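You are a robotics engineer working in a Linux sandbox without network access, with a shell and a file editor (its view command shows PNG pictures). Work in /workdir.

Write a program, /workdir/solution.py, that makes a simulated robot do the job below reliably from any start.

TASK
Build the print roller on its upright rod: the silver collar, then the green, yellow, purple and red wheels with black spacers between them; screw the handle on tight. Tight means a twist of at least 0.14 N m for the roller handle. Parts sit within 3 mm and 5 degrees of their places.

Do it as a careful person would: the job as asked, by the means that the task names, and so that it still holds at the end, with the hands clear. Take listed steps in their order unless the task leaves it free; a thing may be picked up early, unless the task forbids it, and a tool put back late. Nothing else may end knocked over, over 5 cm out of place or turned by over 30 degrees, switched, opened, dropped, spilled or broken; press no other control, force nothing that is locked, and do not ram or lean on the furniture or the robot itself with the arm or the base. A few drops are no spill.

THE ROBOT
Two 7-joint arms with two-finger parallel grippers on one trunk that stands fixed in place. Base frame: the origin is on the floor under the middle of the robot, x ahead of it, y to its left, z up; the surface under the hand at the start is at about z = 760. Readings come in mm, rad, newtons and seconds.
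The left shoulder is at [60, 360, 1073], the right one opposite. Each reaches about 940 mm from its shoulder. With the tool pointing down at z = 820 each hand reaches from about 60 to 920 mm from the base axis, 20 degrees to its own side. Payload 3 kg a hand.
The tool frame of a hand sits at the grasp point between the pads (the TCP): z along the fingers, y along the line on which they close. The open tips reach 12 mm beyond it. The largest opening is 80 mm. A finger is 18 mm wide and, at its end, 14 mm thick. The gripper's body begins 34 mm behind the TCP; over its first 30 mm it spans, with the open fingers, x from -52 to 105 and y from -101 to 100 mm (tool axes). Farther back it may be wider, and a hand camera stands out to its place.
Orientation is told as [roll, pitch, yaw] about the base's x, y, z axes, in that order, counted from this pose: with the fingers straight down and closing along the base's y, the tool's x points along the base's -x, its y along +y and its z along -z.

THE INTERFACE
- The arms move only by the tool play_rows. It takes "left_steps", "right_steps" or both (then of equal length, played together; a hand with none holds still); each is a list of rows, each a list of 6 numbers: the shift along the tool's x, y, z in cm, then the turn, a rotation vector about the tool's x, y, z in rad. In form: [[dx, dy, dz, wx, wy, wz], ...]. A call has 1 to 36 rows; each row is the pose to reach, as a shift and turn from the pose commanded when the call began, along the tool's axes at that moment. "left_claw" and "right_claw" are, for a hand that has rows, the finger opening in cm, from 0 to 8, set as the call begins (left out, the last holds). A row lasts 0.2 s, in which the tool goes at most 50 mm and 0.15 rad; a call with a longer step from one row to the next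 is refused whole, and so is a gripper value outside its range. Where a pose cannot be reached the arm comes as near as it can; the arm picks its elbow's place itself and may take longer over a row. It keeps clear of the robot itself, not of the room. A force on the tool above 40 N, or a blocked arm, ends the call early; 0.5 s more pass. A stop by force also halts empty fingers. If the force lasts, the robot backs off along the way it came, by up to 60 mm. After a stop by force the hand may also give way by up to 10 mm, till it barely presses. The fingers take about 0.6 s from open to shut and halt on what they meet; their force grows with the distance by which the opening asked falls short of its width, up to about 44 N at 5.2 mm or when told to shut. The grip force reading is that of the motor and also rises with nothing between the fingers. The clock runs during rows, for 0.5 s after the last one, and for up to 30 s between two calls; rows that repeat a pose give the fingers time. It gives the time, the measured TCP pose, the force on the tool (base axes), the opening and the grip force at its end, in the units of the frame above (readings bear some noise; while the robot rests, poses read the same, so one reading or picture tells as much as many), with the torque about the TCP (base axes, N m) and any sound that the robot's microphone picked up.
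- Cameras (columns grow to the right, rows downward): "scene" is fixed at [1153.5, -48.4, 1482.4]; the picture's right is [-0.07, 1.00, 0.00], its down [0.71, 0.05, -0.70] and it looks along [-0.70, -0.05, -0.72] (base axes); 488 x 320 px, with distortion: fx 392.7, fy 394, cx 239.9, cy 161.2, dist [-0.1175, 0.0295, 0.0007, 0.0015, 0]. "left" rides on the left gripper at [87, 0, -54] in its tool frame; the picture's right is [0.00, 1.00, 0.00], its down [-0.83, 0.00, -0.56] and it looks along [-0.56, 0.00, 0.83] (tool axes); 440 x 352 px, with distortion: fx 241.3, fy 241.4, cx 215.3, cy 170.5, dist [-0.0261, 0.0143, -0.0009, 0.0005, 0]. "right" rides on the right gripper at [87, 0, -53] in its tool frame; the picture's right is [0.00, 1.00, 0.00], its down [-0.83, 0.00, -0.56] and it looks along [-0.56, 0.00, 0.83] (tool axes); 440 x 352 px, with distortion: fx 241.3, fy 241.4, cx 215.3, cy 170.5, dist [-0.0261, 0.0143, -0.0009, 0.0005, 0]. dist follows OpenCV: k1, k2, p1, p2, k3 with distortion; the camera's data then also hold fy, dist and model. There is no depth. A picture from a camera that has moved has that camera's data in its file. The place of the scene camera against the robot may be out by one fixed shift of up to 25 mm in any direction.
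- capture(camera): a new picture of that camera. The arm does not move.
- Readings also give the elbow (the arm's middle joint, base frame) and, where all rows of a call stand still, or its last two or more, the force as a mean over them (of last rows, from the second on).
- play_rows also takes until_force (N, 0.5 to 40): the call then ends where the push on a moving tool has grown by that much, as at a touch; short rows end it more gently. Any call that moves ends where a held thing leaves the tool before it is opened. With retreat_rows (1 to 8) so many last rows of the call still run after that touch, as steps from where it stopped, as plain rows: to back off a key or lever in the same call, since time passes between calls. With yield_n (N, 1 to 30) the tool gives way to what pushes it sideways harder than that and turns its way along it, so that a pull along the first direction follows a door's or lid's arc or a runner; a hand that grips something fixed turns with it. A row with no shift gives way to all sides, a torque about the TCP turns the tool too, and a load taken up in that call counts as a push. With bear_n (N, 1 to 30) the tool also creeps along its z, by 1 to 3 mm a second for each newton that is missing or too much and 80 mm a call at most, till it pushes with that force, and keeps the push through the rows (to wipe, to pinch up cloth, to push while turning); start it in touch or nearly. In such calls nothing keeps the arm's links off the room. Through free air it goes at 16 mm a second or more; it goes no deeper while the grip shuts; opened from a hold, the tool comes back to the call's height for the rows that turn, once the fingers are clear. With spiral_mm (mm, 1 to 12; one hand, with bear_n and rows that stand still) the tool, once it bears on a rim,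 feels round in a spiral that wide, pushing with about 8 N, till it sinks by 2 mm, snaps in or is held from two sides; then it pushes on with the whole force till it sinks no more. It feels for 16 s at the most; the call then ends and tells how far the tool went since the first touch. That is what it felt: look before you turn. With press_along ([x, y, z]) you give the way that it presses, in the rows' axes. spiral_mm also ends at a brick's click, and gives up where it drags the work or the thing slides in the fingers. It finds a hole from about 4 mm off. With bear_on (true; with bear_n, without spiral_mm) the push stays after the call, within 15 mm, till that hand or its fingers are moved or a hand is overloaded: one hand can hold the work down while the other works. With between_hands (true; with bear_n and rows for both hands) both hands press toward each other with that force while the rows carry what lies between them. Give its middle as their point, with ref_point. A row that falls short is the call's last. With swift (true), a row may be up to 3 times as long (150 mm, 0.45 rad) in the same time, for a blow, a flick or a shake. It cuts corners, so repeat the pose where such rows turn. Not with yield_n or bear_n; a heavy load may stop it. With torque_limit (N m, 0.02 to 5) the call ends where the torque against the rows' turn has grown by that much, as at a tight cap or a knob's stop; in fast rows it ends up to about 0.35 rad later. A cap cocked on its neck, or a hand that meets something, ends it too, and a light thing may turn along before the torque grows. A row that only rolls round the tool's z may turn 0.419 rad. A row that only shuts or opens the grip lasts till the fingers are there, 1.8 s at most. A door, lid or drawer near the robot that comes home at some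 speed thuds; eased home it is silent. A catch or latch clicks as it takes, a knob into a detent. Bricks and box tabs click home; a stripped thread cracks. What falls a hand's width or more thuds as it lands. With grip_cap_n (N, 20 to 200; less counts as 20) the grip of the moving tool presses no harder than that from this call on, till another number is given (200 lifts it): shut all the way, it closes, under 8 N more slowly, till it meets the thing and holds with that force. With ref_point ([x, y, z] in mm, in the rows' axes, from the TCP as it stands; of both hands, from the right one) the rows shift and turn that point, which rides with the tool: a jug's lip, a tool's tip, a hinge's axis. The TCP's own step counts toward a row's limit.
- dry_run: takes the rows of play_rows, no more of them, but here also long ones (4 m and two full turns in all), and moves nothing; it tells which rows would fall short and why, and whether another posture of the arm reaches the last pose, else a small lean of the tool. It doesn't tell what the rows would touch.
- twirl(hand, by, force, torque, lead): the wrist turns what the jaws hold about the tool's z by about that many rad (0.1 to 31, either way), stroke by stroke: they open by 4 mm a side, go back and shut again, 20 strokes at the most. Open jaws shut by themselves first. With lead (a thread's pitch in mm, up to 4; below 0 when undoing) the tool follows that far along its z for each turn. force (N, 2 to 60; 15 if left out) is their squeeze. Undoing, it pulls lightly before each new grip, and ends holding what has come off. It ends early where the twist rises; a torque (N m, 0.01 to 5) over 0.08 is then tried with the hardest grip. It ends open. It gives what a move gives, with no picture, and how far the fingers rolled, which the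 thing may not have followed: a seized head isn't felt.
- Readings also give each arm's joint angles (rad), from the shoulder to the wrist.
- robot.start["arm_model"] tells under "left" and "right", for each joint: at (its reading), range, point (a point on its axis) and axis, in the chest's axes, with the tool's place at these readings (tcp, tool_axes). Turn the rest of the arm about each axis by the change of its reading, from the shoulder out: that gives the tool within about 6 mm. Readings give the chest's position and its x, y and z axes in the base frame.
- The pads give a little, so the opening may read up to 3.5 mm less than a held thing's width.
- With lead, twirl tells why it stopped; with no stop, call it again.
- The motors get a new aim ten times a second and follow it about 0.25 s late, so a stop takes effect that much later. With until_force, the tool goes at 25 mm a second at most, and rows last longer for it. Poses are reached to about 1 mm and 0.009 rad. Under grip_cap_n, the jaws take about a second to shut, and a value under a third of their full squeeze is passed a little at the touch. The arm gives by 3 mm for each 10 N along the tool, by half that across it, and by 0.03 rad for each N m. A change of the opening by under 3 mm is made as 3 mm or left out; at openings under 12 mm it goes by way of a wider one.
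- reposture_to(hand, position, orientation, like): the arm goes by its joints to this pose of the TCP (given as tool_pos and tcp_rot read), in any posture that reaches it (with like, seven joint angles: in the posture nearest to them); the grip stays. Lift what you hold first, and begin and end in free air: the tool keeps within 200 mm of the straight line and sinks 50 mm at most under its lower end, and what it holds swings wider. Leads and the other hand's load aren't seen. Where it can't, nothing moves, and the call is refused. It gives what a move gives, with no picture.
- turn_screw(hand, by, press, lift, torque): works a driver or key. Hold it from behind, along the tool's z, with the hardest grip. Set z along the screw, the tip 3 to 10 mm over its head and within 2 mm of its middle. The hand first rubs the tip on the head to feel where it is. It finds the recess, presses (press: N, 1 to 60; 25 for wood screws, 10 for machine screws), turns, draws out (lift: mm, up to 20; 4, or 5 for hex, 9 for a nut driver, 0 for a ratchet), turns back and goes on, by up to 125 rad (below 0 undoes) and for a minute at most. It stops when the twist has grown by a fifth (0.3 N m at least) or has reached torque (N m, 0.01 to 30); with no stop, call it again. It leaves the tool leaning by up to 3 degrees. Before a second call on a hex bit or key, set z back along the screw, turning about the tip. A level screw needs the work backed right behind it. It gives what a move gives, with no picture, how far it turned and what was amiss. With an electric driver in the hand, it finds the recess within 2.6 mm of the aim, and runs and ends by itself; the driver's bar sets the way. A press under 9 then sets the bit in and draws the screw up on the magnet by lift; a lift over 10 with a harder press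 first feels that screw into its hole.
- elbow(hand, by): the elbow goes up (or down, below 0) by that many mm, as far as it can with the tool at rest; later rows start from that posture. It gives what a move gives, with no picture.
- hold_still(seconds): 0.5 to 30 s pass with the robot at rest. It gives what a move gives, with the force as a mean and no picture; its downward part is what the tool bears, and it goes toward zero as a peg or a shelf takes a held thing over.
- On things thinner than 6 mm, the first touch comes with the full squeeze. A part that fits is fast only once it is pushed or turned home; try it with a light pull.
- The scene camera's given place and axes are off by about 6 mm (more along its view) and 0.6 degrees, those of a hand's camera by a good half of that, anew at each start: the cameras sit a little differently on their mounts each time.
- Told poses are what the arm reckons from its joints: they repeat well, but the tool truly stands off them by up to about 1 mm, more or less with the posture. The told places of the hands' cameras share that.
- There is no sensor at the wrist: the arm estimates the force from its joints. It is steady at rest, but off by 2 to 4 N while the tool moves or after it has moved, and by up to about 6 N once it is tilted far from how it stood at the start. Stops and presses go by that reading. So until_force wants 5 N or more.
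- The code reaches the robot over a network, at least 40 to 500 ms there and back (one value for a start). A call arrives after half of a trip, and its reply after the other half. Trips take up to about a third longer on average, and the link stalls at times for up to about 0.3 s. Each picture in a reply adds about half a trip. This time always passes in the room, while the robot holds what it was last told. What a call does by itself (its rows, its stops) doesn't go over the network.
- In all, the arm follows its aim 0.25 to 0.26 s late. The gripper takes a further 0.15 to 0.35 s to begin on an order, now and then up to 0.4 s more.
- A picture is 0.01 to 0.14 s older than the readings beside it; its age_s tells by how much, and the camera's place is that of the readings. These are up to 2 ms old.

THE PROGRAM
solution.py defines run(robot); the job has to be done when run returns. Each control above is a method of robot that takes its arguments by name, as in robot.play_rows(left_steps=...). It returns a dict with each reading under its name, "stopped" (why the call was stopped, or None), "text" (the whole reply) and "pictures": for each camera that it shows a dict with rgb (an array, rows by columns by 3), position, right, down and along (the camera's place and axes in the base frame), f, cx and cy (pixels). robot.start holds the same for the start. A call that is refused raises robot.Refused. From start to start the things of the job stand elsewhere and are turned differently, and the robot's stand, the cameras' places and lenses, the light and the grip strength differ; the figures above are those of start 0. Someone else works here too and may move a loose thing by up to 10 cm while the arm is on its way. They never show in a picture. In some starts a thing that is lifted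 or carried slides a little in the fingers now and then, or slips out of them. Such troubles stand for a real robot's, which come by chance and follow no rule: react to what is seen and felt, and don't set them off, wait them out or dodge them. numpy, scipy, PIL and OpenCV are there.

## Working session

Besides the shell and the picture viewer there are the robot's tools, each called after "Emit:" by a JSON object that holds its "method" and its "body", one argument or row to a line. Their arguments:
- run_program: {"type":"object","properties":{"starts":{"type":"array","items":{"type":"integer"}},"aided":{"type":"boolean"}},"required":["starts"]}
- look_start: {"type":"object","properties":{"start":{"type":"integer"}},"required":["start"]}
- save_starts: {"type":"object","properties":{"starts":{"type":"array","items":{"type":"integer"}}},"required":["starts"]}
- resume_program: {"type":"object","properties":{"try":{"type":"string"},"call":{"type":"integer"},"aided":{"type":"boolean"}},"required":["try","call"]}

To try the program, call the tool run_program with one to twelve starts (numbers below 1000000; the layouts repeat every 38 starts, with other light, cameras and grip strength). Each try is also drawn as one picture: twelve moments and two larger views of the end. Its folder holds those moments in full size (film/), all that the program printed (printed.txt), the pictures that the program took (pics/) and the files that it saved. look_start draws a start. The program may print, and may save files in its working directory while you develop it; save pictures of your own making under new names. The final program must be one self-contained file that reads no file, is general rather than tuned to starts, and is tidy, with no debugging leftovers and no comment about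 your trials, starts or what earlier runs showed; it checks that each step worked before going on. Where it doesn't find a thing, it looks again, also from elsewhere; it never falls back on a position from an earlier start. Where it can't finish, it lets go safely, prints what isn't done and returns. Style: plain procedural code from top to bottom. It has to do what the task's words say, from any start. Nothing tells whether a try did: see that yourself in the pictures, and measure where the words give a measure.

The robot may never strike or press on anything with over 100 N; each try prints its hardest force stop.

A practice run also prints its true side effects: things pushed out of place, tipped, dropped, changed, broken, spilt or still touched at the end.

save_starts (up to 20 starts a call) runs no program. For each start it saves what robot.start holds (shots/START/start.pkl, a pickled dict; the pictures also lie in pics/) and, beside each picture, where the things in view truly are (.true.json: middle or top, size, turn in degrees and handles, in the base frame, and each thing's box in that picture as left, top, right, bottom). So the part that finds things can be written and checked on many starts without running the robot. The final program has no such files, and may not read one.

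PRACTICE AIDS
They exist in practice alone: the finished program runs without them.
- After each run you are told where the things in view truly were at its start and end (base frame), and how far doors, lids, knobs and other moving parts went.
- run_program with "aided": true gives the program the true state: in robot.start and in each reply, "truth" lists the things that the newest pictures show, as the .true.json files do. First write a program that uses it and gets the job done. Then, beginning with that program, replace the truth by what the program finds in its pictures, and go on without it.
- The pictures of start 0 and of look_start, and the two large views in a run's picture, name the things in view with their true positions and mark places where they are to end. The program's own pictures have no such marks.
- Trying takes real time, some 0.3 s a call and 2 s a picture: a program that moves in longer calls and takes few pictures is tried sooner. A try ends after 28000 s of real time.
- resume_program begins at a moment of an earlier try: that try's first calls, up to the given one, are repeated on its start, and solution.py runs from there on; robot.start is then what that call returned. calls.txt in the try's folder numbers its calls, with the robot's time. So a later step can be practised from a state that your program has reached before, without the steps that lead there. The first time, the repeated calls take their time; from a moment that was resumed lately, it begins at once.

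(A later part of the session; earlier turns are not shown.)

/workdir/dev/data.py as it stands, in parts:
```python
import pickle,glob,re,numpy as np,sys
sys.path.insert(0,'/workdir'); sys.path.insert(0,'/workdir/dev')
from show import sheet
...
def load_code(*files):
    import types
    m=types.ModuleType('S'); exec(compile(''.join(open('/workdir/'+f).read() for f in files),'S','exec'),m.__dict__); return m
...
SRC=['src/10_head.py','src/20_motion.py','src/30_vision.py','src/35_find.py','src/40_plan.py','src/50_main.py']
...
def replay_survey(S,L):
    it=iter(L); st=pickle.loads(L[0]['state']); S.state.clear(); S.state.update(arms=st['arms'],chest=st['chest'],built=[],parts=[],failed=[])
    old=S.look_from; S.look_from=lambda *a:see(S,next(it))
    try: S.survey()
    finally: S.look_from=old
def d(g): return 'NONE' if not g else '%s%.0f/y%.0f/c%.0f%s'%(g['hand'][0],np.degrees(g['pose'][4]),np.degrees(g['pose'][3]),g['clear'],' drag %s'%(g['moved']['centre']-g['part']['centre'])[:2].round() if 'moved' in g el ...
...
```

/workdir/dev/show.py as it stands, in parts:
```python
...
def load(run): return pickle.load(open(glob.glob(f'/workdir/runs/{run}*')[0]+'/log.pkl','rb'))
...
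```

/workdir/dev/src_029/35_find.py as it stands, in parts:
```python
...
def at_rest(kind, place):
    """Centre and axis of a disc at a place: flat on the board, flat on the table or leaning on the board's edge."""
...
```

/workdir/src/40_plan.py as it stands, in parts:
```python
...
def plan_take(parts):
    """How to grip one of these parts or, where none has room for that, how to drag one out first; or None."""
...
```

```bash
cd /workdir; cat > /tmp/v.py <<'E'
import sys; sys.path.insert(0,'/workdir/dev')
from data import *
S=load_code(*SRC)
for a in sys.argv[1:]:
    run,s=a.split('_'); L=pickle.load(open(f'/workdir/runs/{run}_start{s}/log.pkl','rb'))
    replay_survey(S,L); st=S.state
    p=max([p for p in st['parts'] if p['kind']=='spacer'],key=lambda p:p['centre'][0]); c=p['centre'].copy(); out=[]
    for dx,dy in((-3,0),(-1.5,0),(2,0),(-1.5,-3),(-1.5,3),(0,-12),(0,12),(0,-25),(0,25)):
        p['centre'],p['axis']=S.at_rest('spacer',c+[dx,dy,0]); out.append(d(S.plan_take([p])).replace(' drag ','D'))
    print(a,(c-st['rod'])[:2].round(),' | '.join(out),flush=True)
E
time (python3 /tmp/v.py 029_47 029_52 > /tmp/o1.txt 2>&1 &  python3 /tmp/v.py 021_9 029_60 > /tmp/o2.txt 2>&1; wait); cat /tmp/o1.txt /tmp/o2.txt
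```

```text
029_47 [53. -2.] l40/y68/c4D[40. 69.] | l40/y68/c4D[40. 69.] | l40/y68/c4D[40. 69.] | l30/y52/c4D[40. 69.] | l40/y68/c4D[40. 69.] | l30/y44/c4D[19. 78.] | l30/y68/c4D[40. 69.] | r30/y-60/c13D[ 31. -39.] | l40/y68/c5D[58. 56.]
029_52 [53. 54.] l22/y76/c6D[58. 56.] | l22/y76/c6D[58. 56.] | l22/y68/c7D[40. 69.] | l22/y76/c5D[58. 56.] | l22/y76/c3D[19. 78.] | l30/y76/c9D[40. 69.] | l22/y76/c3D[19. 78.] | l30/y68/c5D[25. 43.] | l-12/y20/c6
021_9 [52. -2.] l30/y52/c3D[40. 69.] | l30/y52/c3D[40. 69.] | l30/y60/c3D[40. 69.] | l30/y52/c3D[40. 69.] | l30/y60/c4D[40. 69.] | l30/y44/c4D[19. 78.] | l30/y68/c4D[40. 69.] | r30/y-60/c4D[ 31. -39.] | l30/y68/c4D[58. 56.]
029_60 [ 52. -50.] r24/y-12/c3 | r24/y-12/c3 | r24/y-12/c3 | r24/y-12/c3 | r24/y-12/c3 | r24/y-4/c3 | r24/y-12/c2 | r-12/y-20/c4 | r30/y-68/c13D[ 65. -47.]
real	2m33.698s
user	4m16.220s
sys	0m1.538s
```

```bash
cd /workdir; for d in runs/029_start*; do echo "== ${d#runs/029_} thread $(grep -c 'slide<put_on_rod' $d/dbg.txt) rest $(grep -c '^REST' $d/dbg.txt) drag $(grep -c 'set_jaws<drag' $d/dbg.txt) search $(grep -c 'pic.*look_for' $d/dbg.txt) twist $(grep STROKE $d/dbg.txt | awk '$3!="0.0]"{printf "%s%s ",$2,$3}')"; grep -E "SHORT|TOP .* False|HELD .* False|ROD False" $d/dbg.txt | cut -c1-130 | head -3; grep heard $d/dbg.txt | awk '{print "   ",$1,$4,$7,$NF}' | head -4; done; grep -E "^GRIP|^DRAG|^HELD|^REST|look_for.*|heard" runs/029_start42/dbg.txt | grep -v "^  #.*look_for" | cut -c1-140 | tail -32
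```

```text
== start39 thread 9 rest 1 drag 0 search 1 twist [1.12,0.33] [0.3,0.43] 
== start42 thread 9 rest 3 drag 0 search 0 twist [1.24,0.38] [0.33,0.38] 
SHORT right [599.65, -14.49, 993.0, 3.45, 0.52] [564.5, -97.5, 1019.5, 3.35, 0.53]
SHORT right [644.03, -1.14, 1000.82, 3.35, 0.52] [569.9, -90.2, 1020.3, 3.35, 0.55]
SHORT right [597.99, -16.25, 993.0, 3.45, 0.52] [571.1, -84.7, 1021.0, 3.35, 0.55]
== start44 thread 9 rest 2 drag 0 search 0 twist [1.12,0.31] [0.38,0.46] 
== start47 thread 6 rest 1 drag 0 search 0 twist 
== start49 thread 9 rest 1 drag 0 search 2 twist [1.53,0.26] [0.36,0.22] 
    #44 put_on_rod<add 1023.7] thud']
    #147 put_on_rod<add 1018.0] thud']
== start51 thread 9 rest 3 drag 0 search 0 twist [1.14,0.36] [0.37,0.35] 
== start52 thread 9 rest 3 drag 3 search 2 twist [1.27,0.47] [0.32,0.33] 
== start54 thread 9 rest 2 drag 0 search 0 twist [1.28,0.2] [0.34,0.3] 
== start57 thread 9 rest 1 drag 0 search 0 twist [1.27,0.4] [0.32,0.31] 
== start59 thread 9 rest 2 drag 0 search 0 twist [1.31,0.26] [0.31,0.33] 
== start60 thread 9 rest 2 drag 0 search 0 twist [1.15,0.5] [0.32,0.4] 
== start62 thread 9 rest 3 drag 0 search 1 twist [1.26,0.4] [0.31,0.32] 
    #187 set_down<add 1002.9] thud']
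HELD yellow True [-2.6, 0.4, 5.9] pitch 31 tilt 1 err [-0.5, -0.7, 0.0] tilt 1
GRIP spacer left [555.47, -84.29, 785.16, -1.75, 0.52] clear 12.8 score 0.74 [0.0, 0.0, 1.0] err [-0.5, 0.7, 0.1] tilt 0
GRIP spacer left [556.25, -84.46, 785.08, -1.75, 0.52] clear 6.8 score 0.72 [0.0, 0.0, 1.0] err [0.3, 0.5, -0.0] tilt 0
HELD spacer True [-6.4, 0.1, 8.9] pitch 31 tilt 1 err [0.2, 0.4, -0.3] tilt 0
HELD spacer True [-6.5, 0.5, 9.4] pitch 32 tilt 2 err [-0.7, -0.1, -0.9] tilt 0
GRIP purple right [644.28, -109.41, 784.82, 3.56, 0.42] clear 8.3 score 0.75 [0.0, 0.0, 1.0] err [-0.7, 0.6, -0.0] tilt 0
GRIP purple right [644.82, -109.73, 784.91, 3.56, 0.42] clear 8.4 score 0.66 [0.0, 0.0, 1.0] err [-0.2, 0.3, 0.1] tilt 0
HELD purple True [-1.2, -0.3, 3.5] pitch 25 tilt 1 err [0.0, -0.3, 1.0] tilt 0
HELD purple True [-0.8, 0.1, 4.5] pitch 25 tilt 5 err [0.9, -0.1, 1.5] tilt 6
GRIP spacer right [593.22, -45.8, 784.25, 3.14, 0.26] clear 3.0 score 0.69 [0.0, 0.0, 1.0] err [0.2, 0.2, 0.1] tilt 0
GRIP spacer right [592.58, -46.11, 784.16, 3.14, 0.26] clear 3.0 score 0.73 [0.0, 0.0, 1.0] err [-0.4, -0.1, 0.0] tilt 0
HELD spacer True [-2.2, 0.4, 9.5] pitch 16 tilt 1 err [-1.1, -0.4, -0.8] tilt 0
HELD spacer True [-2.2, 0.7, 9.6] pitch 17 tilt 14 err [-0.4, -0.9, -0.3] tilt 15
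GRIP red left [638.31, 114.1, 785.16, -3.56, 0.52] clear 15.2 score 0.78 [0.0, 0.0, 1.0] err [-2.7, -0.9, 0.1] tilt 0
GRIP red left [577.25, 109.09, 785.22, -3.7, 0.52] clear 15.9 score 0.80 [0.0, 0.0, 1.0] err [12.3, 0.1, 0.1] tilt 0
GRIP red left [552.49, 107.66, 785.12, -3.56, 0.52] clear 14.7 score 0.80 [0.0, 0.0, 1.0] err [-0.5, -0.3, 0.0] tilt 0
GRIP red left [551.91, 107.64, 785.09, -3.56, 0.52] clear 14.4 score 0.79 [0.0, 0.0, 1.0] err [-1.1, -0.4, -0.0] tilt 0
HELD red True [-3.7, 0.5, 6.1] pitch 30 tilt 0 err [-0.9, -0.2, 0.1] tilt 0
HELD red True [-3.6, -0.1, 6.4] pitch 30 tilt 1 err [0.3, -0.7, 0.2] tilt 0
GRIP handle left [538.91, -8.02, 787.88, -1.12, -0.35] clear 4.0 score 0.60 [-0.44, 0.9, -0.07] err [-0.3, 0.1, 0.5] tilt 94
GRIP handle right [548.1, -26.88, 784.02, 0.44, 0.0] clear 18.0 score 0.63 [-0.42, 0.9, -0.06] err [0.1, -0.9, -1.0] tilt 94
GRIP handle right [548.52, -26.97, 785.37, 0.45, 0.0] clear 18.0 score 0.49 [-0.43, 0.9, -0.06] err [0.5, -1.0, 0.4] tilt 94
HELD handle True [0.8, 0.4, 0.3] pitch 180 tilt 93 err [-1.6, -0.2, 1.3] tilt 93
REST [566.36, -189.28, 784.19, 2.2, -0.0]
GRIP handle right [557.16, -197.46, 787.26, 0.62, -0.34] clear 42.9 score 0.60 [-0.81, -0.58, -0.06] err [17.9, -163.5, -40.0] tilt 93
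GRIP handle right [556.83, -196.92, 787.36, 0.63, -0.32] clear 45.6 score 0.70 [-0.81, -0.59, -0.04] err [0.6, 0.1, 0.1] tilt 93
HELD handle True [-10.5, -0.1, 7.0] pitch 75 tilt 93 err [0.6, -0.5, 0.3] tilt 93
REST [565.03, -193.89, 815.98, -1.98, 1.31]
GRIP handle right [566.64, -190.69, 826.89, 3.28, 0.52] clear 90.8 score 0.60 [0.0, 0.0, 1.0] err [0.6, -0.7, -20.0] tilt 93
GRIP handle right [565.27, -192.91, 826.89, 3.28, 0.52] clear 93.6 score 0.53 [0.0, 0.0, 1.0] err [0.3, 0.1, 0.0] tilt 0
HELD handle True [-11.6, -0.2, 20.2] pitch 30 tilt 1 err [0.5, 0.7, 0.1] tilt 1
HELD handle True [-12.2, 0.4, 19.7] pitch 30 tilt 0 err [-1.0, -0.5, -0.1] tilt 1
```

```bash
cd /workdir && ls && wc -l src/*.py && ls runs | tail -20 && cat dev/build.sh
```

```text
dev
pics
runs
shots
solution.py
src
start0
   54 src/10_head.py
  168 src/20_motion.py
  144 src/30_vision.py
  320 src/35_find.py
  302 src/40_plan.py
  412 src/50_main.py
 1400 total
026_start41
026_start45
026_start48
026_start50
026_start55
026_start56
027_start23
028_start23
029_start39
029_start42
029_start44
029_start47
029_start49
029_start51
029_start52
029_start54
029_start57
029_start59
029_start60
029_start62
#!/bin/bash
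cd /workdir; cat "$@" > solution.py; python3 -c "import solution"
```

```bash
cd /workdir && cat src/10_head.py src/20_motion.py
```

```text
"""Build the print roller: thread collar, wheels and spacers on the rod, then screw the handle on tight.

Lengths are in mm and angles in rad, in the base frame. A hand's pose is [x, y, z, yaw, pitch]: the jaws
close along a level line, and a positive pitch swings the fingers toward the hand camera's side.
"""
import cv2
import numpy as np
from scipy.spatial.transform import Rotation

UP = np.array([0.0, 0.0, 1.0])
TABLE = 760.0
BOARD = TABLE + 9
BOARD_HALF = np.array([118.0, 280.0])
ROD_OFFSET = 70.0
HOLDER_RADIUS, HOLDER_TOP = 35.0, BOARD + 36
CLUTTER_TOPS = TABLE + np.array([19.0, 33.0, 50.0])
FLANGE_TOP = BOARD + 70
ROD_TOP = BOARD + 203
TRAVEL = ROD_TOP + 40
LEAN = np.radians(30)
HOVER = 45.0
YAWS = np.radians(np.arange(-180, 180, 8))
PITCHES = np.radians([43, 30, 24, 15, 0, -12, -23])
DRAG_PITCHES = np.radians([12, 22, 30, 40])
STANDING_PITCH = np.radians(74)
THREAD_LEAD, THREAD_TURNS = 1.25, 4
FREE_TURN = 2 * np.pi * (THREAD_TURNS - 0.15)
# The twist to be felt in N m: the 0.14 asked for and a margin.
TIGHT = 0.2
PARKED_JOINTS = [0.0, -0.6, -0.2, 2.75, -0.5, 0.5, -2.5]
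SIDE = {"left": 1, "right": -1}
OTHER = {"left": "right", "right": "left"}

WHEELS = ("green", "yellow", "purple", "red")
# The radius and the length of each part.
SIZE = {"collar": (19.0, 10.0), "spacer": (14.0, 10.0), **dict.fromkeys(WHEELS, (26.5, 20.0)), "handle": (13.0, 70.0)}
# What the camera sees of each part: turned sections along its axis as (radius, bore, from, to).
SHAPE = {"collar": [(18.8, 4.5, -5, 5)],
         "spacer": [(13.7, 4.6, -5, 5)],
         **dict.fromkeys(WHEELS, [(24.7, 4.3, -10, 10)]),
         "handle": [(16.3, 4.3, -35, -31), (13.0, 0, -31, 34)]}
HELD_SHAPE = {**SHAPE, "collar": [(18.8, 4.5, 3.5, 4.5)], **dict.fromkeys(WHEELS, [(24.7, 4.3, 9, 10)])}
ROD_TIP = [(3.3, 0, -0.1, 0), (4.0, 0, -1.1, -1)]
ORDER = ["collar", "green", "spacer", "yellow", "spacer", "purple", "spacer", "red", "handle"]

PAD_CORNERS = np.array([[9.0, 9.3, 9.5], [9.0, -1.3, 9.4], [9.0, 9.3, -4.6], [-9.0, 8.5, -5.2], [-9.0, 1.1, -5.0]])
CELL = 1.5
RANDOM = np.random.default_rng(1)

state = {}


class Stuck(Exception):
    """The job cannot be carried on."""


# ---------------------------------------------------------------- moving

def unit(v):
    return v / np.linalg.norm(v, axis=-1, keepdims=True)


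def wrap(angle):
    return (angle + np.pi) % (2 * np.pi) - np.pi


def heading(angle):
    return np.array([np.cos(angle), np.sin(angle), 0.0])


def circle(radius):
    return radius * np.array([heading(angle) for angle in YAWS])


def tool_axes(yaw, pitch, roll=0.0):
    """The tool's x, y and z as columns."""
    return Rotation.from_euler("xyz", [roll, pitch, yaw]).as_matrix() * [-1, 1, -1]


def take_readings(reply):
    state["reply"] = reply
    for hand in SIDE:
        roll, pitch, yaw = reply[hand + "_tcp_rot"]
        axes = tool_axes(yaw, pitch, roll)
        before = state[hand]["pose"][3] if hand in state else 0.0
        yaw = before + wrap(np.arctan2(-axes[0, 1], axes[1, 1]) - before)
        pose = np.r_[reply[hand + "_tool_pos"], yaw, np.arctan2(axes[2, 0], -axes[2, 2])]
        state.setdefault(hand, {}).update(pose=pose, axes=axes, gap=reply[hand + "_finger_gap"],
                                          force=np.array(reply[hand + "_ft_force"]))
    return reply


def pose_of(hand):
    return state[hand]["pose"].copy()


def shifted(pose, shift):
    return np.r_[pose[:3] + shift, pose[3:]]


def shoulder(hand):
    return np.array(state["chest"]) + state["arms"][hand]["point"][0]


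def bearing(hand, point):
    away = point[:2] - shoulder(hand)[:2]
    return np.arctan2(away[1], away[0])


def outward_yaw(hand, point):
    """The yaw at which a leaning hand points away from its shoulder, and so reaches farthest."""
    return bearing(hand, point) - SIDE[hand] * 2.9


def spare_reach(hand, pose):
    """By how much the wrist stays short of the stretched arm."""
    along = tool_axes(*pose[3:])[:, 2]
    arm = pose[:3] - 207 * along - shoulder(hand)
    across = np.linalg.norm(np.cross(arm, along))
    return 715 - np.hypot(across - 88, arm @ along)


def within_reach(hand, pose):
    """The pose, drawn toward the shoulder if the arm is too short for it."""
    for _ in range(3):
        pose = shifted(pose, -max(0.0, 8 - spare_reach(hand, pose)) * heading(bearing(hand, pose)))
    return pose


def play(hand, rows, claw=None, **options):
    if claw is not None:
        options[hand + "_claw"] = float(np.clip(claw, 0, 80)) / 10
    rows = [[float(v) for v in row] for row in rows]
    return take_readings(state["robot"].play_rows(**{hand + "_steps": rows}, **options))["stopped"]


def move(hand, *goals, turn=0.12, claw=None, **options):
    """Go through the poses in straight lines. Gives the reason if the arm was stopped on the way."""
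    path, last = [], pose_of(hand)
    for goal in goals:
        change = goal - last
        count = int(max(np.linalg.norm(change[:3]) / 42, np.hypot(*change[3:]) / turn)) + 1
        path += [last + change * k / count for k in range(1, count + 1)]
        last = goal
    for first in range(0, len(path), 22):
        origin, axes = pose_of(hand)[:3], state[hand]["axes"]
        poses = path[first:first + 22]
        rows = [np.r_[(pose[:3] - origin) @ axes / 10, Rotation.from_matrix(axes.T @ tool_axes(*pose[3:])).as_rotvec()]
                for pose in poses]
        stopped = play(hand, rows, claw, **options)
        left = poses[-1] - pose_of(hand)
        if stopped or np.linalg.norm(left[:3]) > 7 or np.hypot(*left[3:]) > 0.025:
            return stopped or "fell short"
    return None


def slide(hand, shift, step=42.0, **options):
    """Shift the hand in a straight line without turning it."""
    count = min(36, int(np.linalg.norm(shift) / step) + 1)
    rows = [np.r_[np.asarray(shift) @ state[hand]["axes"] * k / count / 10, 0, 0, 0] for k in range(1, count + 1)]
    return play(hand, rows, **options)


def settle(hand, goal, within=0.7):
    """Go to a pose nearby and correct what is left."""
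    for _ in range(3):
        left = goal - pose_of(hand)
        if np.linalg.norm(left[:3]) < within and np.abs(left[3:]).max() < 0.012:
            break
        if move(hand, goal):
            break
    return np.linalg.norm(goal[:3] - pose_of(hand)[:3]) < 2


def set_jaws(hand, opening, **options):
    play(hand, np.zeros((3, 6)), opening, **options)
    return state[hand]["gap"]


def travel(hand, goal, height=TRAVEL, claw=None):
    """Go to a pose: up, across over the rod's top, and down. Wide turns are made with the hand upright."""
    here = pose_of(hand)
    rise, over = (shifted(pose, UP * max(0.0, height - pose[2])) for pose in (here, goal))
    across = np.linspace(rise, over, 9 if abs(goal[3] - here[3]) > 2 else 5)
    if len(across) > 5:
        across[2:-2, 4] = np.minimum(across[2:-2, 4], 0)
    across = [within_reach(hand, pose) for pose in across[int(rise[2] - here[2] < 1):]]
    return move(hand, *across, *([goal] if np.linalg.norm(goal - across[-1]) > 1 else []), claw=claw)


def shoulder_twist(hand):
    """How far the first and third joints have wound against each other, which uses up their travel."""
    joints = state["reply"][hand + "_joint angles"]
    return abs(joints[0] - joints[2])


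def park(hand):
    """Take a hand to its side of the table, and its arm back into a plain posture with the elbow up."""
    robot, place = state["robot"], np.array([480.0, SIDE[hand] * 450.0, TRAVEL + 70])
    yaw = outward_yaw(hand, place)
    for _ in range(4):
        if np.linalg.norm(pose_of(hand)[:3] - place) < 20 or not travel(hand, np.r_[place, yaw, LEAN], place[2]):
            break
    else:
        if pose_of(hand)[2] < TRAVEL - 5:
            raise Stuck(f"the {hand} arm cannot be lifted clear")
    arrived = np.linalg.norm(pose_of(hand)[:3] - place) < 20
    if shoulder_twist(hand) > 1.0 or not arrived:
        try:
            take_readings(robot.reposture_to(hand=hand, position=place.tolist(), like=PARKED_JOINTS,
                                             orientation=[0.0, float(LEAN), float(wrap(yaw))]))
            state[hand]["pose"][3] = yaw
        except robot.Refused:
            if not arrived:
                raise Stuck(f"the {hand} arm cannot be taken aside") from None


def make_ready(hand):
    """Get the other hand out of this one's way, and unwind this one's arm if it needs that."""
    park(OTHER[hand])
    if shoulder_twist(hand) > 2.0:
        park(hand)
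```

```bash
cd /workdir && cat src/50_main.py
```

```text
# ---------------------------------------------------------------- looking round

def viewpoint(hand, place, height):
    """The pose from which a hand's camera looks straight down on a place."""
    yaw = outward_yaw(hand, place)
    return np.r_[place[:2] + 48 * heading(yaw)[:2], height, yaw, LEAN]


def look_from(hand, place, height=TRAVEL):
    make_ready(hand)
    travel(hand, within_reach(hand, viewpoint(hand, place, height)), max(height, TRAVEL), claw=80)
    return look(hand)


def nearer_hand(place):
    return "left" if place[1] > 0 else "right"


def survey_spots(stage):
    """Hands and places for looking over the table; each stage uses others."""
    spots = [[(-20, 90), (-20, 300)], [(-110, 180), (-60, 430), (110, 380), (90, 120)], [(30, 220), (-120, 40)]][stage]
    return [(hand, state["board"][0] + [x, SIDE[hand] * y]) for hand in SIDE for x, y in spots]


def survey():
    """Find the board, the rod, the loose parts and the other things on the table."""
    views = []
    for x, y in ((600, 200), (700, 120), (500, 300)):
        views += [look_from(hand, np.array([x, SIDE[hand] * y]), TRAVEL + 110) for hand in SIDE]
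        state["board"] = find_board(views)
        state["rod"] = find_rod(views) if state["board"] else None
        if state["rod"] is not None:
            break
    else:
        raise Stuck("the work board with the rod was not found")
    for hand in (nearer_hand(state["rod"]), OTHER[nearer_hand(state["rod"])]):
        if measure_rod(look_from(hand, state["rod"], ROD_TOP + 26), 4.0):
            break
    else:
        raise Stuck("the tip of the rod was not found")
    middle, turn = state["board"]
    across = heading(turn)[:2]
    state["board"] = state["rod"][:2] - np.sign((state["rod"][:2] - middle) @ across) * ROD_OFFSET * across, turn
    close_views = [look_from(*spot) for spot in survey_spots(0)]
    note_table(views + close_views)
    for view in close_views:
        note_parts(view)


def look_for(kind):
    """The loose parts of a kind; the table is searched till one is clearly seen."""
    for spot in [*survey_spots(0), *survey_spots(1), *survey_spots(2), None]:
        parts = [part for part in state["parts"] if part["kind"] == kind and (clearly_seen(part) or not spot)]
        if parts:
            return parts
        if spot:
            note_parts(look_from(*spot))
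    raise Stuck(f"the {name_of(kind)} was not found")


def name_of(kind):
    return kind if kind in ("collar", "spacer", "handle") else kind + " wheel"


# ---------------------------------------------------------------- handling the parts

def holds(hand, kind, axis=UP):
    return -5 < state[hand]["gap"] - width_of(kind, axis) < 3


def measure_held(hand, held, view):
    """Find how a part sits in the fingers now, as its offset and axis in the tool's frame.

    It may be unmoved, have slid, or have tilted too; the more it is to have moved, the better that has to fit.
    """
    tcp, axes, kind = pose_of(hand)[:3], state[hand]["axes"], held["kind"]
    colour, doubts = (kind, [0.0, 0.03, 0.05]) if kind == "handle" else (None, [0.0, 0.02, 0.12])
    fits = [fit([view], HELD_SHAPE[kind], tcp + axes @ held["offset"], axes @ held["axis"], shift, rise, (tilt, tilt),
                colour, rounds=3) for shift, rise, tilt in ((1.5, 0.8, 0.03), (4.0, 3.0, 0.03), (4.0, 3.0, 0.2))]
    centre, axis, score = fits[np.argmax([found[2] - doubt for found, doubt in zip(fits, doubts)])]
    if score > 0.25:
        held.update(offset=(centre - tcp) @ axes, axis=axis @ axes)
    return score > 0.25


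def choose_plan(kind, near):
    """How to take a loose part of a kind: the one nearest to a place, if that is given."""
    parts = look_for(kind)
    if near is not None:
        parts = [min(parts, key=lambda part: np.linalg.norm(part["centre"] - near))]
    plan = plan_take(parts)
    if plan is None:
        raise Stuck(f"there is no room to grip the {name_of(kind)}")
    return plan


def drag(hand, pose, part, moved):
    """Press the shut fingers on a part's top and draw it along to its new place, unless they slip off it."""
    set_jaws(hand, 0)
    if not (settle(hand, shifted(pose, 15 * UP), 1.2) and slide(hand, -24 * UP, step=5, until_force=6)):
        return
    shift = moved["centre"] - part["centre"]
    count = int(np.linalg.norm(shift) / 15) + 1
    for _ in range(count):
        down = -state[hand]["axes"][2]
        stopped = slide(hand, shift * [1, 1, 0] / count, step=3, bear_n=8, press_along=down.tolist())
        if stopped or pose_of(hand)[2] < pose[2] + shift[2] - 5:
            return
    part.update(moved)


def pinch(hand, pose, part, opening):
    """Grip a part and lift it. Gives how it sits in the fingers, or None."""
    kind = part["kind"]
    if abs(state[hand]["gap"] - opening) > 3:
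        set_jaws(hand, opening)
    if settle(hand, shifted(pose, 25 * UP), 1.0):
        slide(hand, pose[:3] - pose_of(hand)[:3], step=12, until_force=7)
    if np.linalg.norm(pose[:3] - pose_of(hand)[:3]) > 3:
        return None
    set_jaws(hand, 0)
    offset, axis = np.array([part["centre"] - pose_of(hand)[:3], part["axis"]]) @ state[hand]["axes"]
    if holds(hand, kind, axis):
        slide(hand, 40 * UP)
    if not holds(hand, kind, axis):
        set_jaws(hand, opening)
        return None
    if kind != "handle" and axis[2] > 0:
        axis = -axis
    held = {"kind": kind, "offset": offset * [1, 0, 1], "axis": unit(axis * [1, abs(axis[1]) > 0.7, 1])}
    state["parts"] = [other for other in state["parts"] if other is not part]
    state[hand]["held"] = held
    measure_held(hand, held, look(hand))
    return held


def hover_over(kind, near):
    """Hover over a loose part and look, till the plan for taking it holds good from there. Gives that plan."""
    plan = choose_plan(kind, near)
    for count in range(10):
        hand, centre, above = plan["hand"], plan["part"]["centre"], shifted(plan["pose"], HOVER * UP)
        make_ready(hand)
        if travel(hand, above, claw=plan["opening"]):
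            state["failed"].append((hand, plan["pose"]))
            park(hand)
            plan = choose_plan(kind, near)
            continue
        note_parts(look(hand))
        before, plan = plan, choose_plan(kind, near if count < 2 else centre)
        if count >= 2 and np.linalg.norm(plan["part"]["centre"] - centre) < 5:
            plan = {**before, "part": plan["part"], "pose": shifted(before["pose"], plan["part"]["centre"] - centre)}
        change = shifted(plan["pose"], HOVER * UP) - pose_of(hand)
        if plan["hand"] == hand and np.linalg.norm(change[:3]) < 15 and np.abs(change[3:]).max() < 0.3:
            return plan
    raise Stuck(f"no hand could get over the {name_of(kind)}")


def take(kind, near=None):
    """Lift a loose part of this kind. Gives the hand and how the part sits in it."""
    for _ in range(8):
        plan = hover_over(kind, near)
        hand, pose, part = plan["hand"], plan["pose"], plan["part"]
        if "moved" in plan:
            drag(hand, pose, part, plan["moved"])
        elif pinch(hand, pose, part, plan["opening"]):
            return hand, state[hand]["held"]
        state["failed"].append((hand, pose))
        slide(hand, (pose[2] + HOVER - pose_of(hand)[2]) * UP)
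        near = None if near is None else part["centre"]
    raise Stuck(f"the {name_of(kind)} could not be picked up")


def turn_sideways(hand, pose, height):
    """Go to a pose with nearly level fingers; the wrist gets there by way of an upright hand."""
    over = np.r_[pose[:2] + 60 * heading(pose[3])[:2], height]
    return (travel(hand, within_reach(hand, np.r_[over, pose[3] - SIDE[hand], 0.0]), height)
            or move(hand, within_reach(hand, np.r_[over, pose[3], LEAN]), np.r_[pose[:2], height, pose[3:]], pose))


def withdraw(hand, rise=45):
    """Open the fingers and take them clear of what they held."""
    set_jaws(hand, state[hand]["gap"] + 22)
    state[hand]["held"] = None
    here = pose_of(hand)
    if here[4] < 1:
        slide(hand, rise * UP)
    else:
        back = np.r_[here[:2] + 70 * heading(here[3])[:2], here[2] + 8, here[3:]]
        high = np.r_[back[:2], TRAVEL + 70]
        move(hand, back, np.r_[high, here[3:]], within_reach(hand, np.r_[high, here[3], LEAN]),
             within_reach(hand, np.r_[high, here[3] - SIDE[hand], 0.0]))


def set_down(hand, held):
    """Put a part on a free spot of the board: upright if the hand can, else lying and pointing a handier way."""
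    kind, pitch = held["kind"], upright_pitch(held["axis"])
    if kind != "handle":
        pitch = np.clip(pitch, PITCHES[-1], 1.5 * LEAN)
    else:
        pitch = min(pitch, STANDING_PITCH + 0.05) if 0 < pitch < STANDING_PITCH + 0.15 else pose_of(hand)[4]
    pose = plan_rest(hand, held, pitch)
    above = shifted(pose, 20 * UP)
    stopped = turn_sideways(hand, above, TRAVEL + 60) if pitch > 1 else travel(hand, above, TRAVEL + 45)
    if holds(hand, kind, held["axis"]):
        slide(hand, (pose[2] - 6 - pose_of(hand)[2]) * UP, step=6 if not stopped else 12, until_force=6)
        axes = state[hand]["axes"]
        centre, axis = pose_of(hand)[:3] + axes @ held["offset"], axes @ held["axis"]
        part = {"kind": kind, "axis": UP if axis[2] > 0.8 else axis, "score": 0.6}
        state["parts"].append({**part, "centre": np.r_[centre[:2], BOARD + extent(part)]})
    withdraw(hand)


def stack_top():
    return FLANGE_TOP + sum(SIZE[kind][1] for kind in state["built"])


def put_on_rod(hand, held):
    """Lower a held part over the rod's tip and let it go. Tells whether it went on."""
    kind = held["kind"]
    half = SIZE[kind][1] / 2
    height = ROD_TOP + 16 + half
    for aim in [(0, 0), (0, 0), (2, 0), (-2, 0), (0, 2), (0, -2), (2, 2), (-2, -2), (2, -2), (-2, 2)]:
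        travel(hand, viewpoint(hand, state["rod"], height + 20 * (kind == "handle")), height + 25)
        if not holds(hand, kind):
            state[hand]["held"] = None
            return False
        view = look(hand)
        if not (measure_rod(view, 2.0) and measure_held(hand, held, view)):
            height += 5
            continue
        yaw, pitch = pose_of(hand)[3], upright_pitch(held["axis"])
        if not ready_for_rod(held["axis"]):
            break
        pitch = pitch if abs(pitch - LEAN) > (0.03 if kind == "handle" else 0.08) else LEAN
        bore = tool_axes(yaw, pitch) @ (held["offset"] - (half if kind == "handle" else 0) * held["axis"])
        bore[2] -= 0 if kind == "handle" else half
        touching = np.r_[state["rod"] + np.r_[aim, 0] - bore, yaw, pitch]
        if move(hand, shifted(touching, 12 * UP)) or not settle(hand, shifted(touching, 6 * UP)):
            continue
        lowest = max(ROD_TOP - depth_on_rod(held, pitch), stack_top() + 16, touching[2] - (ROD_TOP - stack_top()) + 1)
        slide(hand, (lowest - pose_of(hand)[2]) * UP, step=5, until_force=6)
        if not holds(hand, kind) or pose_of(hand)[2] < touching[2] - 3.5:
            withdraw(hand, max(45, TRAVEL - pose_of(hand)[2]))
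            return True
    set_down(hand, held)
    return False


def tops_the_stack(hand, kind):
    """Look down on the roller. Gives the middle of this part if it is the top one, else None."""
    seat = np.r_[state["rod"][:2], stack_top() + SIZE[kind][1] / 2 + 6 * (kind == "handle")]
    view = look_from(hand, state["rod"], max(ROD_TOP + 26, seat[2] + 60))
    centre, _, score = fit([view], SHAPE[kind], seat, UP, 2.0, 6.0, rounds=3)
    if kind == "handle":
        return centre if score > 0.3 and np.linalg.norm(centre - seat) < 12 else None
    ring = project(view, seat + SIZE[kind][1] / 2 * UP + circle(11))
    shares = {other: sample(view["masks"][other], ring).mean() for other in [kind] + state["built"][-1:]}
    return centre if shares[kind] > 0.4 and shares[kind] >= max(shares.values()) and centre[2] < seat[2] + 25 else None


def clear_the_way():
    """Move the discs that the growing stack would shut in to a freer spot."""
    shut_in = []
    for part in state["parts"]:
        if part["kind"] != "handle" and clearly_seen(part):
            below = ORDER[:len(ORDER) - 1 - ORDER[::-1].index(part["kind"])]
            later = clear_of(plan_grip(part, room_around(part["centre"], part, below)))
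            if later < 3.5 and clear_of(plan_take([part])) > later + 1.4:
                shut_in.append(part)
    for part in shut_in:
        set_down(*take(part["kind"], part["centre"]))


def add(kind):
    """Bring a part of this kind onto the rod."""
    state["failed"] = []
    for _ in range(8):
        hand, held = take(kind)
        if not ready_for_rod(held["axis"]):
            set_down(hand, held)
        elif put_on_rod(hand, held) and tops_the_stack(hand, kind) is not None:
            return
    raise Stuck(f"the {name_of(kind)} would not go on the rod")


# ---------------------------------------------------------------- screwing the handle on

def hold_roller(hand):
    """Grip the roller's lower handle between the holder and the flange, so that the rod cannot turn."""
    for _ in range(3):
        yaw = sideways_yaw(hand, state["rod"])
        grip = np.r_[state["rod"][:2] + 2 * heading(yaw)[:2], (HOLDER_TOP + FLANGE_TOP) / 2 - 1.5, yaw, np.radians(82)]
        set_jaws(hand, 50)
        if not turn_sideways(hand, shifted(grip, 70 * heading(yaw)), TRAVEL + 70):
            settle(hand, shifted(grip, 35 * heading(yaw)))
            slide(hand, grip[:3] - pose_of(hand)[:3], step=10, until_force=8)
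            if np.linalg.norm(grip[:3] - pose_of(hand)[:3]) > 2:
                slide(hand, grip[:3] - pose_of(hand)[:3], step=10, until_force=8)
            if np.linalg.norm(grip[:3] - pose_of(hand)[:3]) < 4:
                set_jaws(hand, 0)
                if holds(hand, "handle"):
                    return
        withdraw(hand)
    raise Stuck("the roller could not be held")


def handle_middle(hand):
    """Where the handle stands on the rod, seen from above."""
    for height in (1062, 1080):
        travel(hand, viewpoint(hand, state["rod"], height), TRAVEL + 70, claw=80)
        centre, _, score = fit([look(hand)], SHAPE["handle"], state["rod"] + 26 * UP, UP, 3.0, 4.0, rounds=4)
        if score > 0.3:
            return centre
    raise Stuck("the handle is not on the rod")


def twist_between(hand):
    """The twist about the rod that the two hands feel against each other."""
    return (state["reply"][hand + "_wrist_torque"][2] - state["reply"][OTHER[hand] + "_wrist_torque"][2]) / 2


def stroke_handle(hand, start, longest, turned):
    """Turn the handle by one stroke, in a grip that slips before the thread takes harm. Gives angle and twist."""
    if not settle(hand, start, 1.1):
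        raise Stuck("the hand cannot reach the handle")
    set_jaws(hand, 0, grip_cap_n=26)
    if not holds(hand, "handle"):
        raise Stuck("the handle is not between the fingers")
    free = turned < FREE_TURN - 0.3
    angle = min(longest, FREE_TURN - turned) if free else 1.25
    goal = start - [0, 0, THREAD_LEAD * angle / (2 * np.pi) + 0.3, angle, 0]
    move(hand, goal, turn=0.12 if free else 0.06, torque_limit=0.45 if free else 0.3)
    twists = []
    for _ in range(0 if free else 2):
        move(hand, pose_of(hand) - [0, 0, 0, 0.15, 0])
        twists.append(twist_between(hand))
    angle = start[3] - pose_of(hand)[3]
    set_jaws(hand, 44)
    return angle, max(twists) - twist_between(hand) if twists else 0.0


def turn_till_tight(hand, middle, turned):
    """Turn the handle till it feels tight, and by one stroke more. Gives the angle in all and the greatest twist."""
    place, facing = middle + 18 * UP, bearing(hand, middle)
    for pitch, first, last in ((0.0, 1.5, -3.1), (-LEAN / 2, 1.2, -1.2), (-LEAN, 1.0, -1.0)):
        start, end = (np.r_[place, facing + yaw, pitch] for yaw in sorted(SIDE[hand] * np.array([first, last]))[::-1])
        if min(spare_reach(hand, shifted(pose, up * UP)) for pose in (start, end) for up in (0, 40)) > 12:
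            break
    aside = np.r_[place[:2] - 160 * heading(facing)[:2], TRAVEL + 75]
    over = shifted(start, 40 * UP)
    way_in = np.r_[aside, pose_of(hand)[3:]], np.r_[aside, facing, pitch], np.r_[over[:3], facing, pitch], over
    if move(hand, *way_in, claw=44):
        raise Stuck("the hand cannot reach the handle")
    most, twists = max(turned, FREE_TURN) + 2 * np.pi, [0.0]
    for _ in range(40):
        angle, twist = stroke_handle(hand, start, start[3] - end[3], turned)
        turned += angle
        twists.append(twist)
        if twists[-2] > TIGHT or turned > most:
            break
    move(hand, np.r_[pose_of(hand)[:3], facing, pitch], np.r_[over[:3], facing, pitch], np.r_[aside, facing, pitch])
    return turned, max(twists)


def screw_handle():
    """Hold the roller with one hand and screw the handle down with the other."""
    turner = nearer_hand(state["rod"])
    make_ready(OTHER[turner])
    hold_roller(OTHER[turner])
    loose, turned = handle_middle(turner), 0.0
    for _ in range(3):
        turned, twist = turn_till_tight(turner, loose, turned)
        height = handle_middle(turner)[2]
        if twist > TIGHT and height < max(loose[2] - 2, stack_top() - SIZE["handle"][1] / 2 + 3.5):
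            park(turner)
            withdraw(OTHER[turner])
            return twist
    raise Stuck("the handle did not go tight on the wheels")


def let_go():
    """Leave whatever a hand holds at rest, and take both hands away."""
    for hand in sorted(SIDE, key=lambda hand: -pose_of(hand)[2]):
        if state[hand].get("held"):
            set_down(hand, state[hand]["held"])
        elif pose_of(hand)[2] < TRAVEL + 40:
            withdraw(hand)
        park(hand)


def run(robot):
    state.clear()
    state.update(robot=robot, arms=robot.start["arm_model"], chest=robot.start["chest position"], built=[], parts=[],
                 failed=[])
    take_readings(robot.start)
    try:
        survey()
        clear_the_way()
        for kind in ORDER:
            add(kind)
            state["built"].append(kind)
        twist = screw_handle()
        print(f"Done: the roller is built and its handle is tightened to about {twist:.2f} N m.")
    except Exception as trouble:
        left = [f"put on the {name_of(kind)}" for kind in ORDER[len(state["built"]):]] + ["screw the handle tight"]
        print(f"Stopped: {trouble}. Not done: {', '.join(left)}.")
    try:
        let_go()
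    except (Stuck, robot.Refused) as trouble:
        print(f"The hands could not be taken clear: {trouble}.")
```

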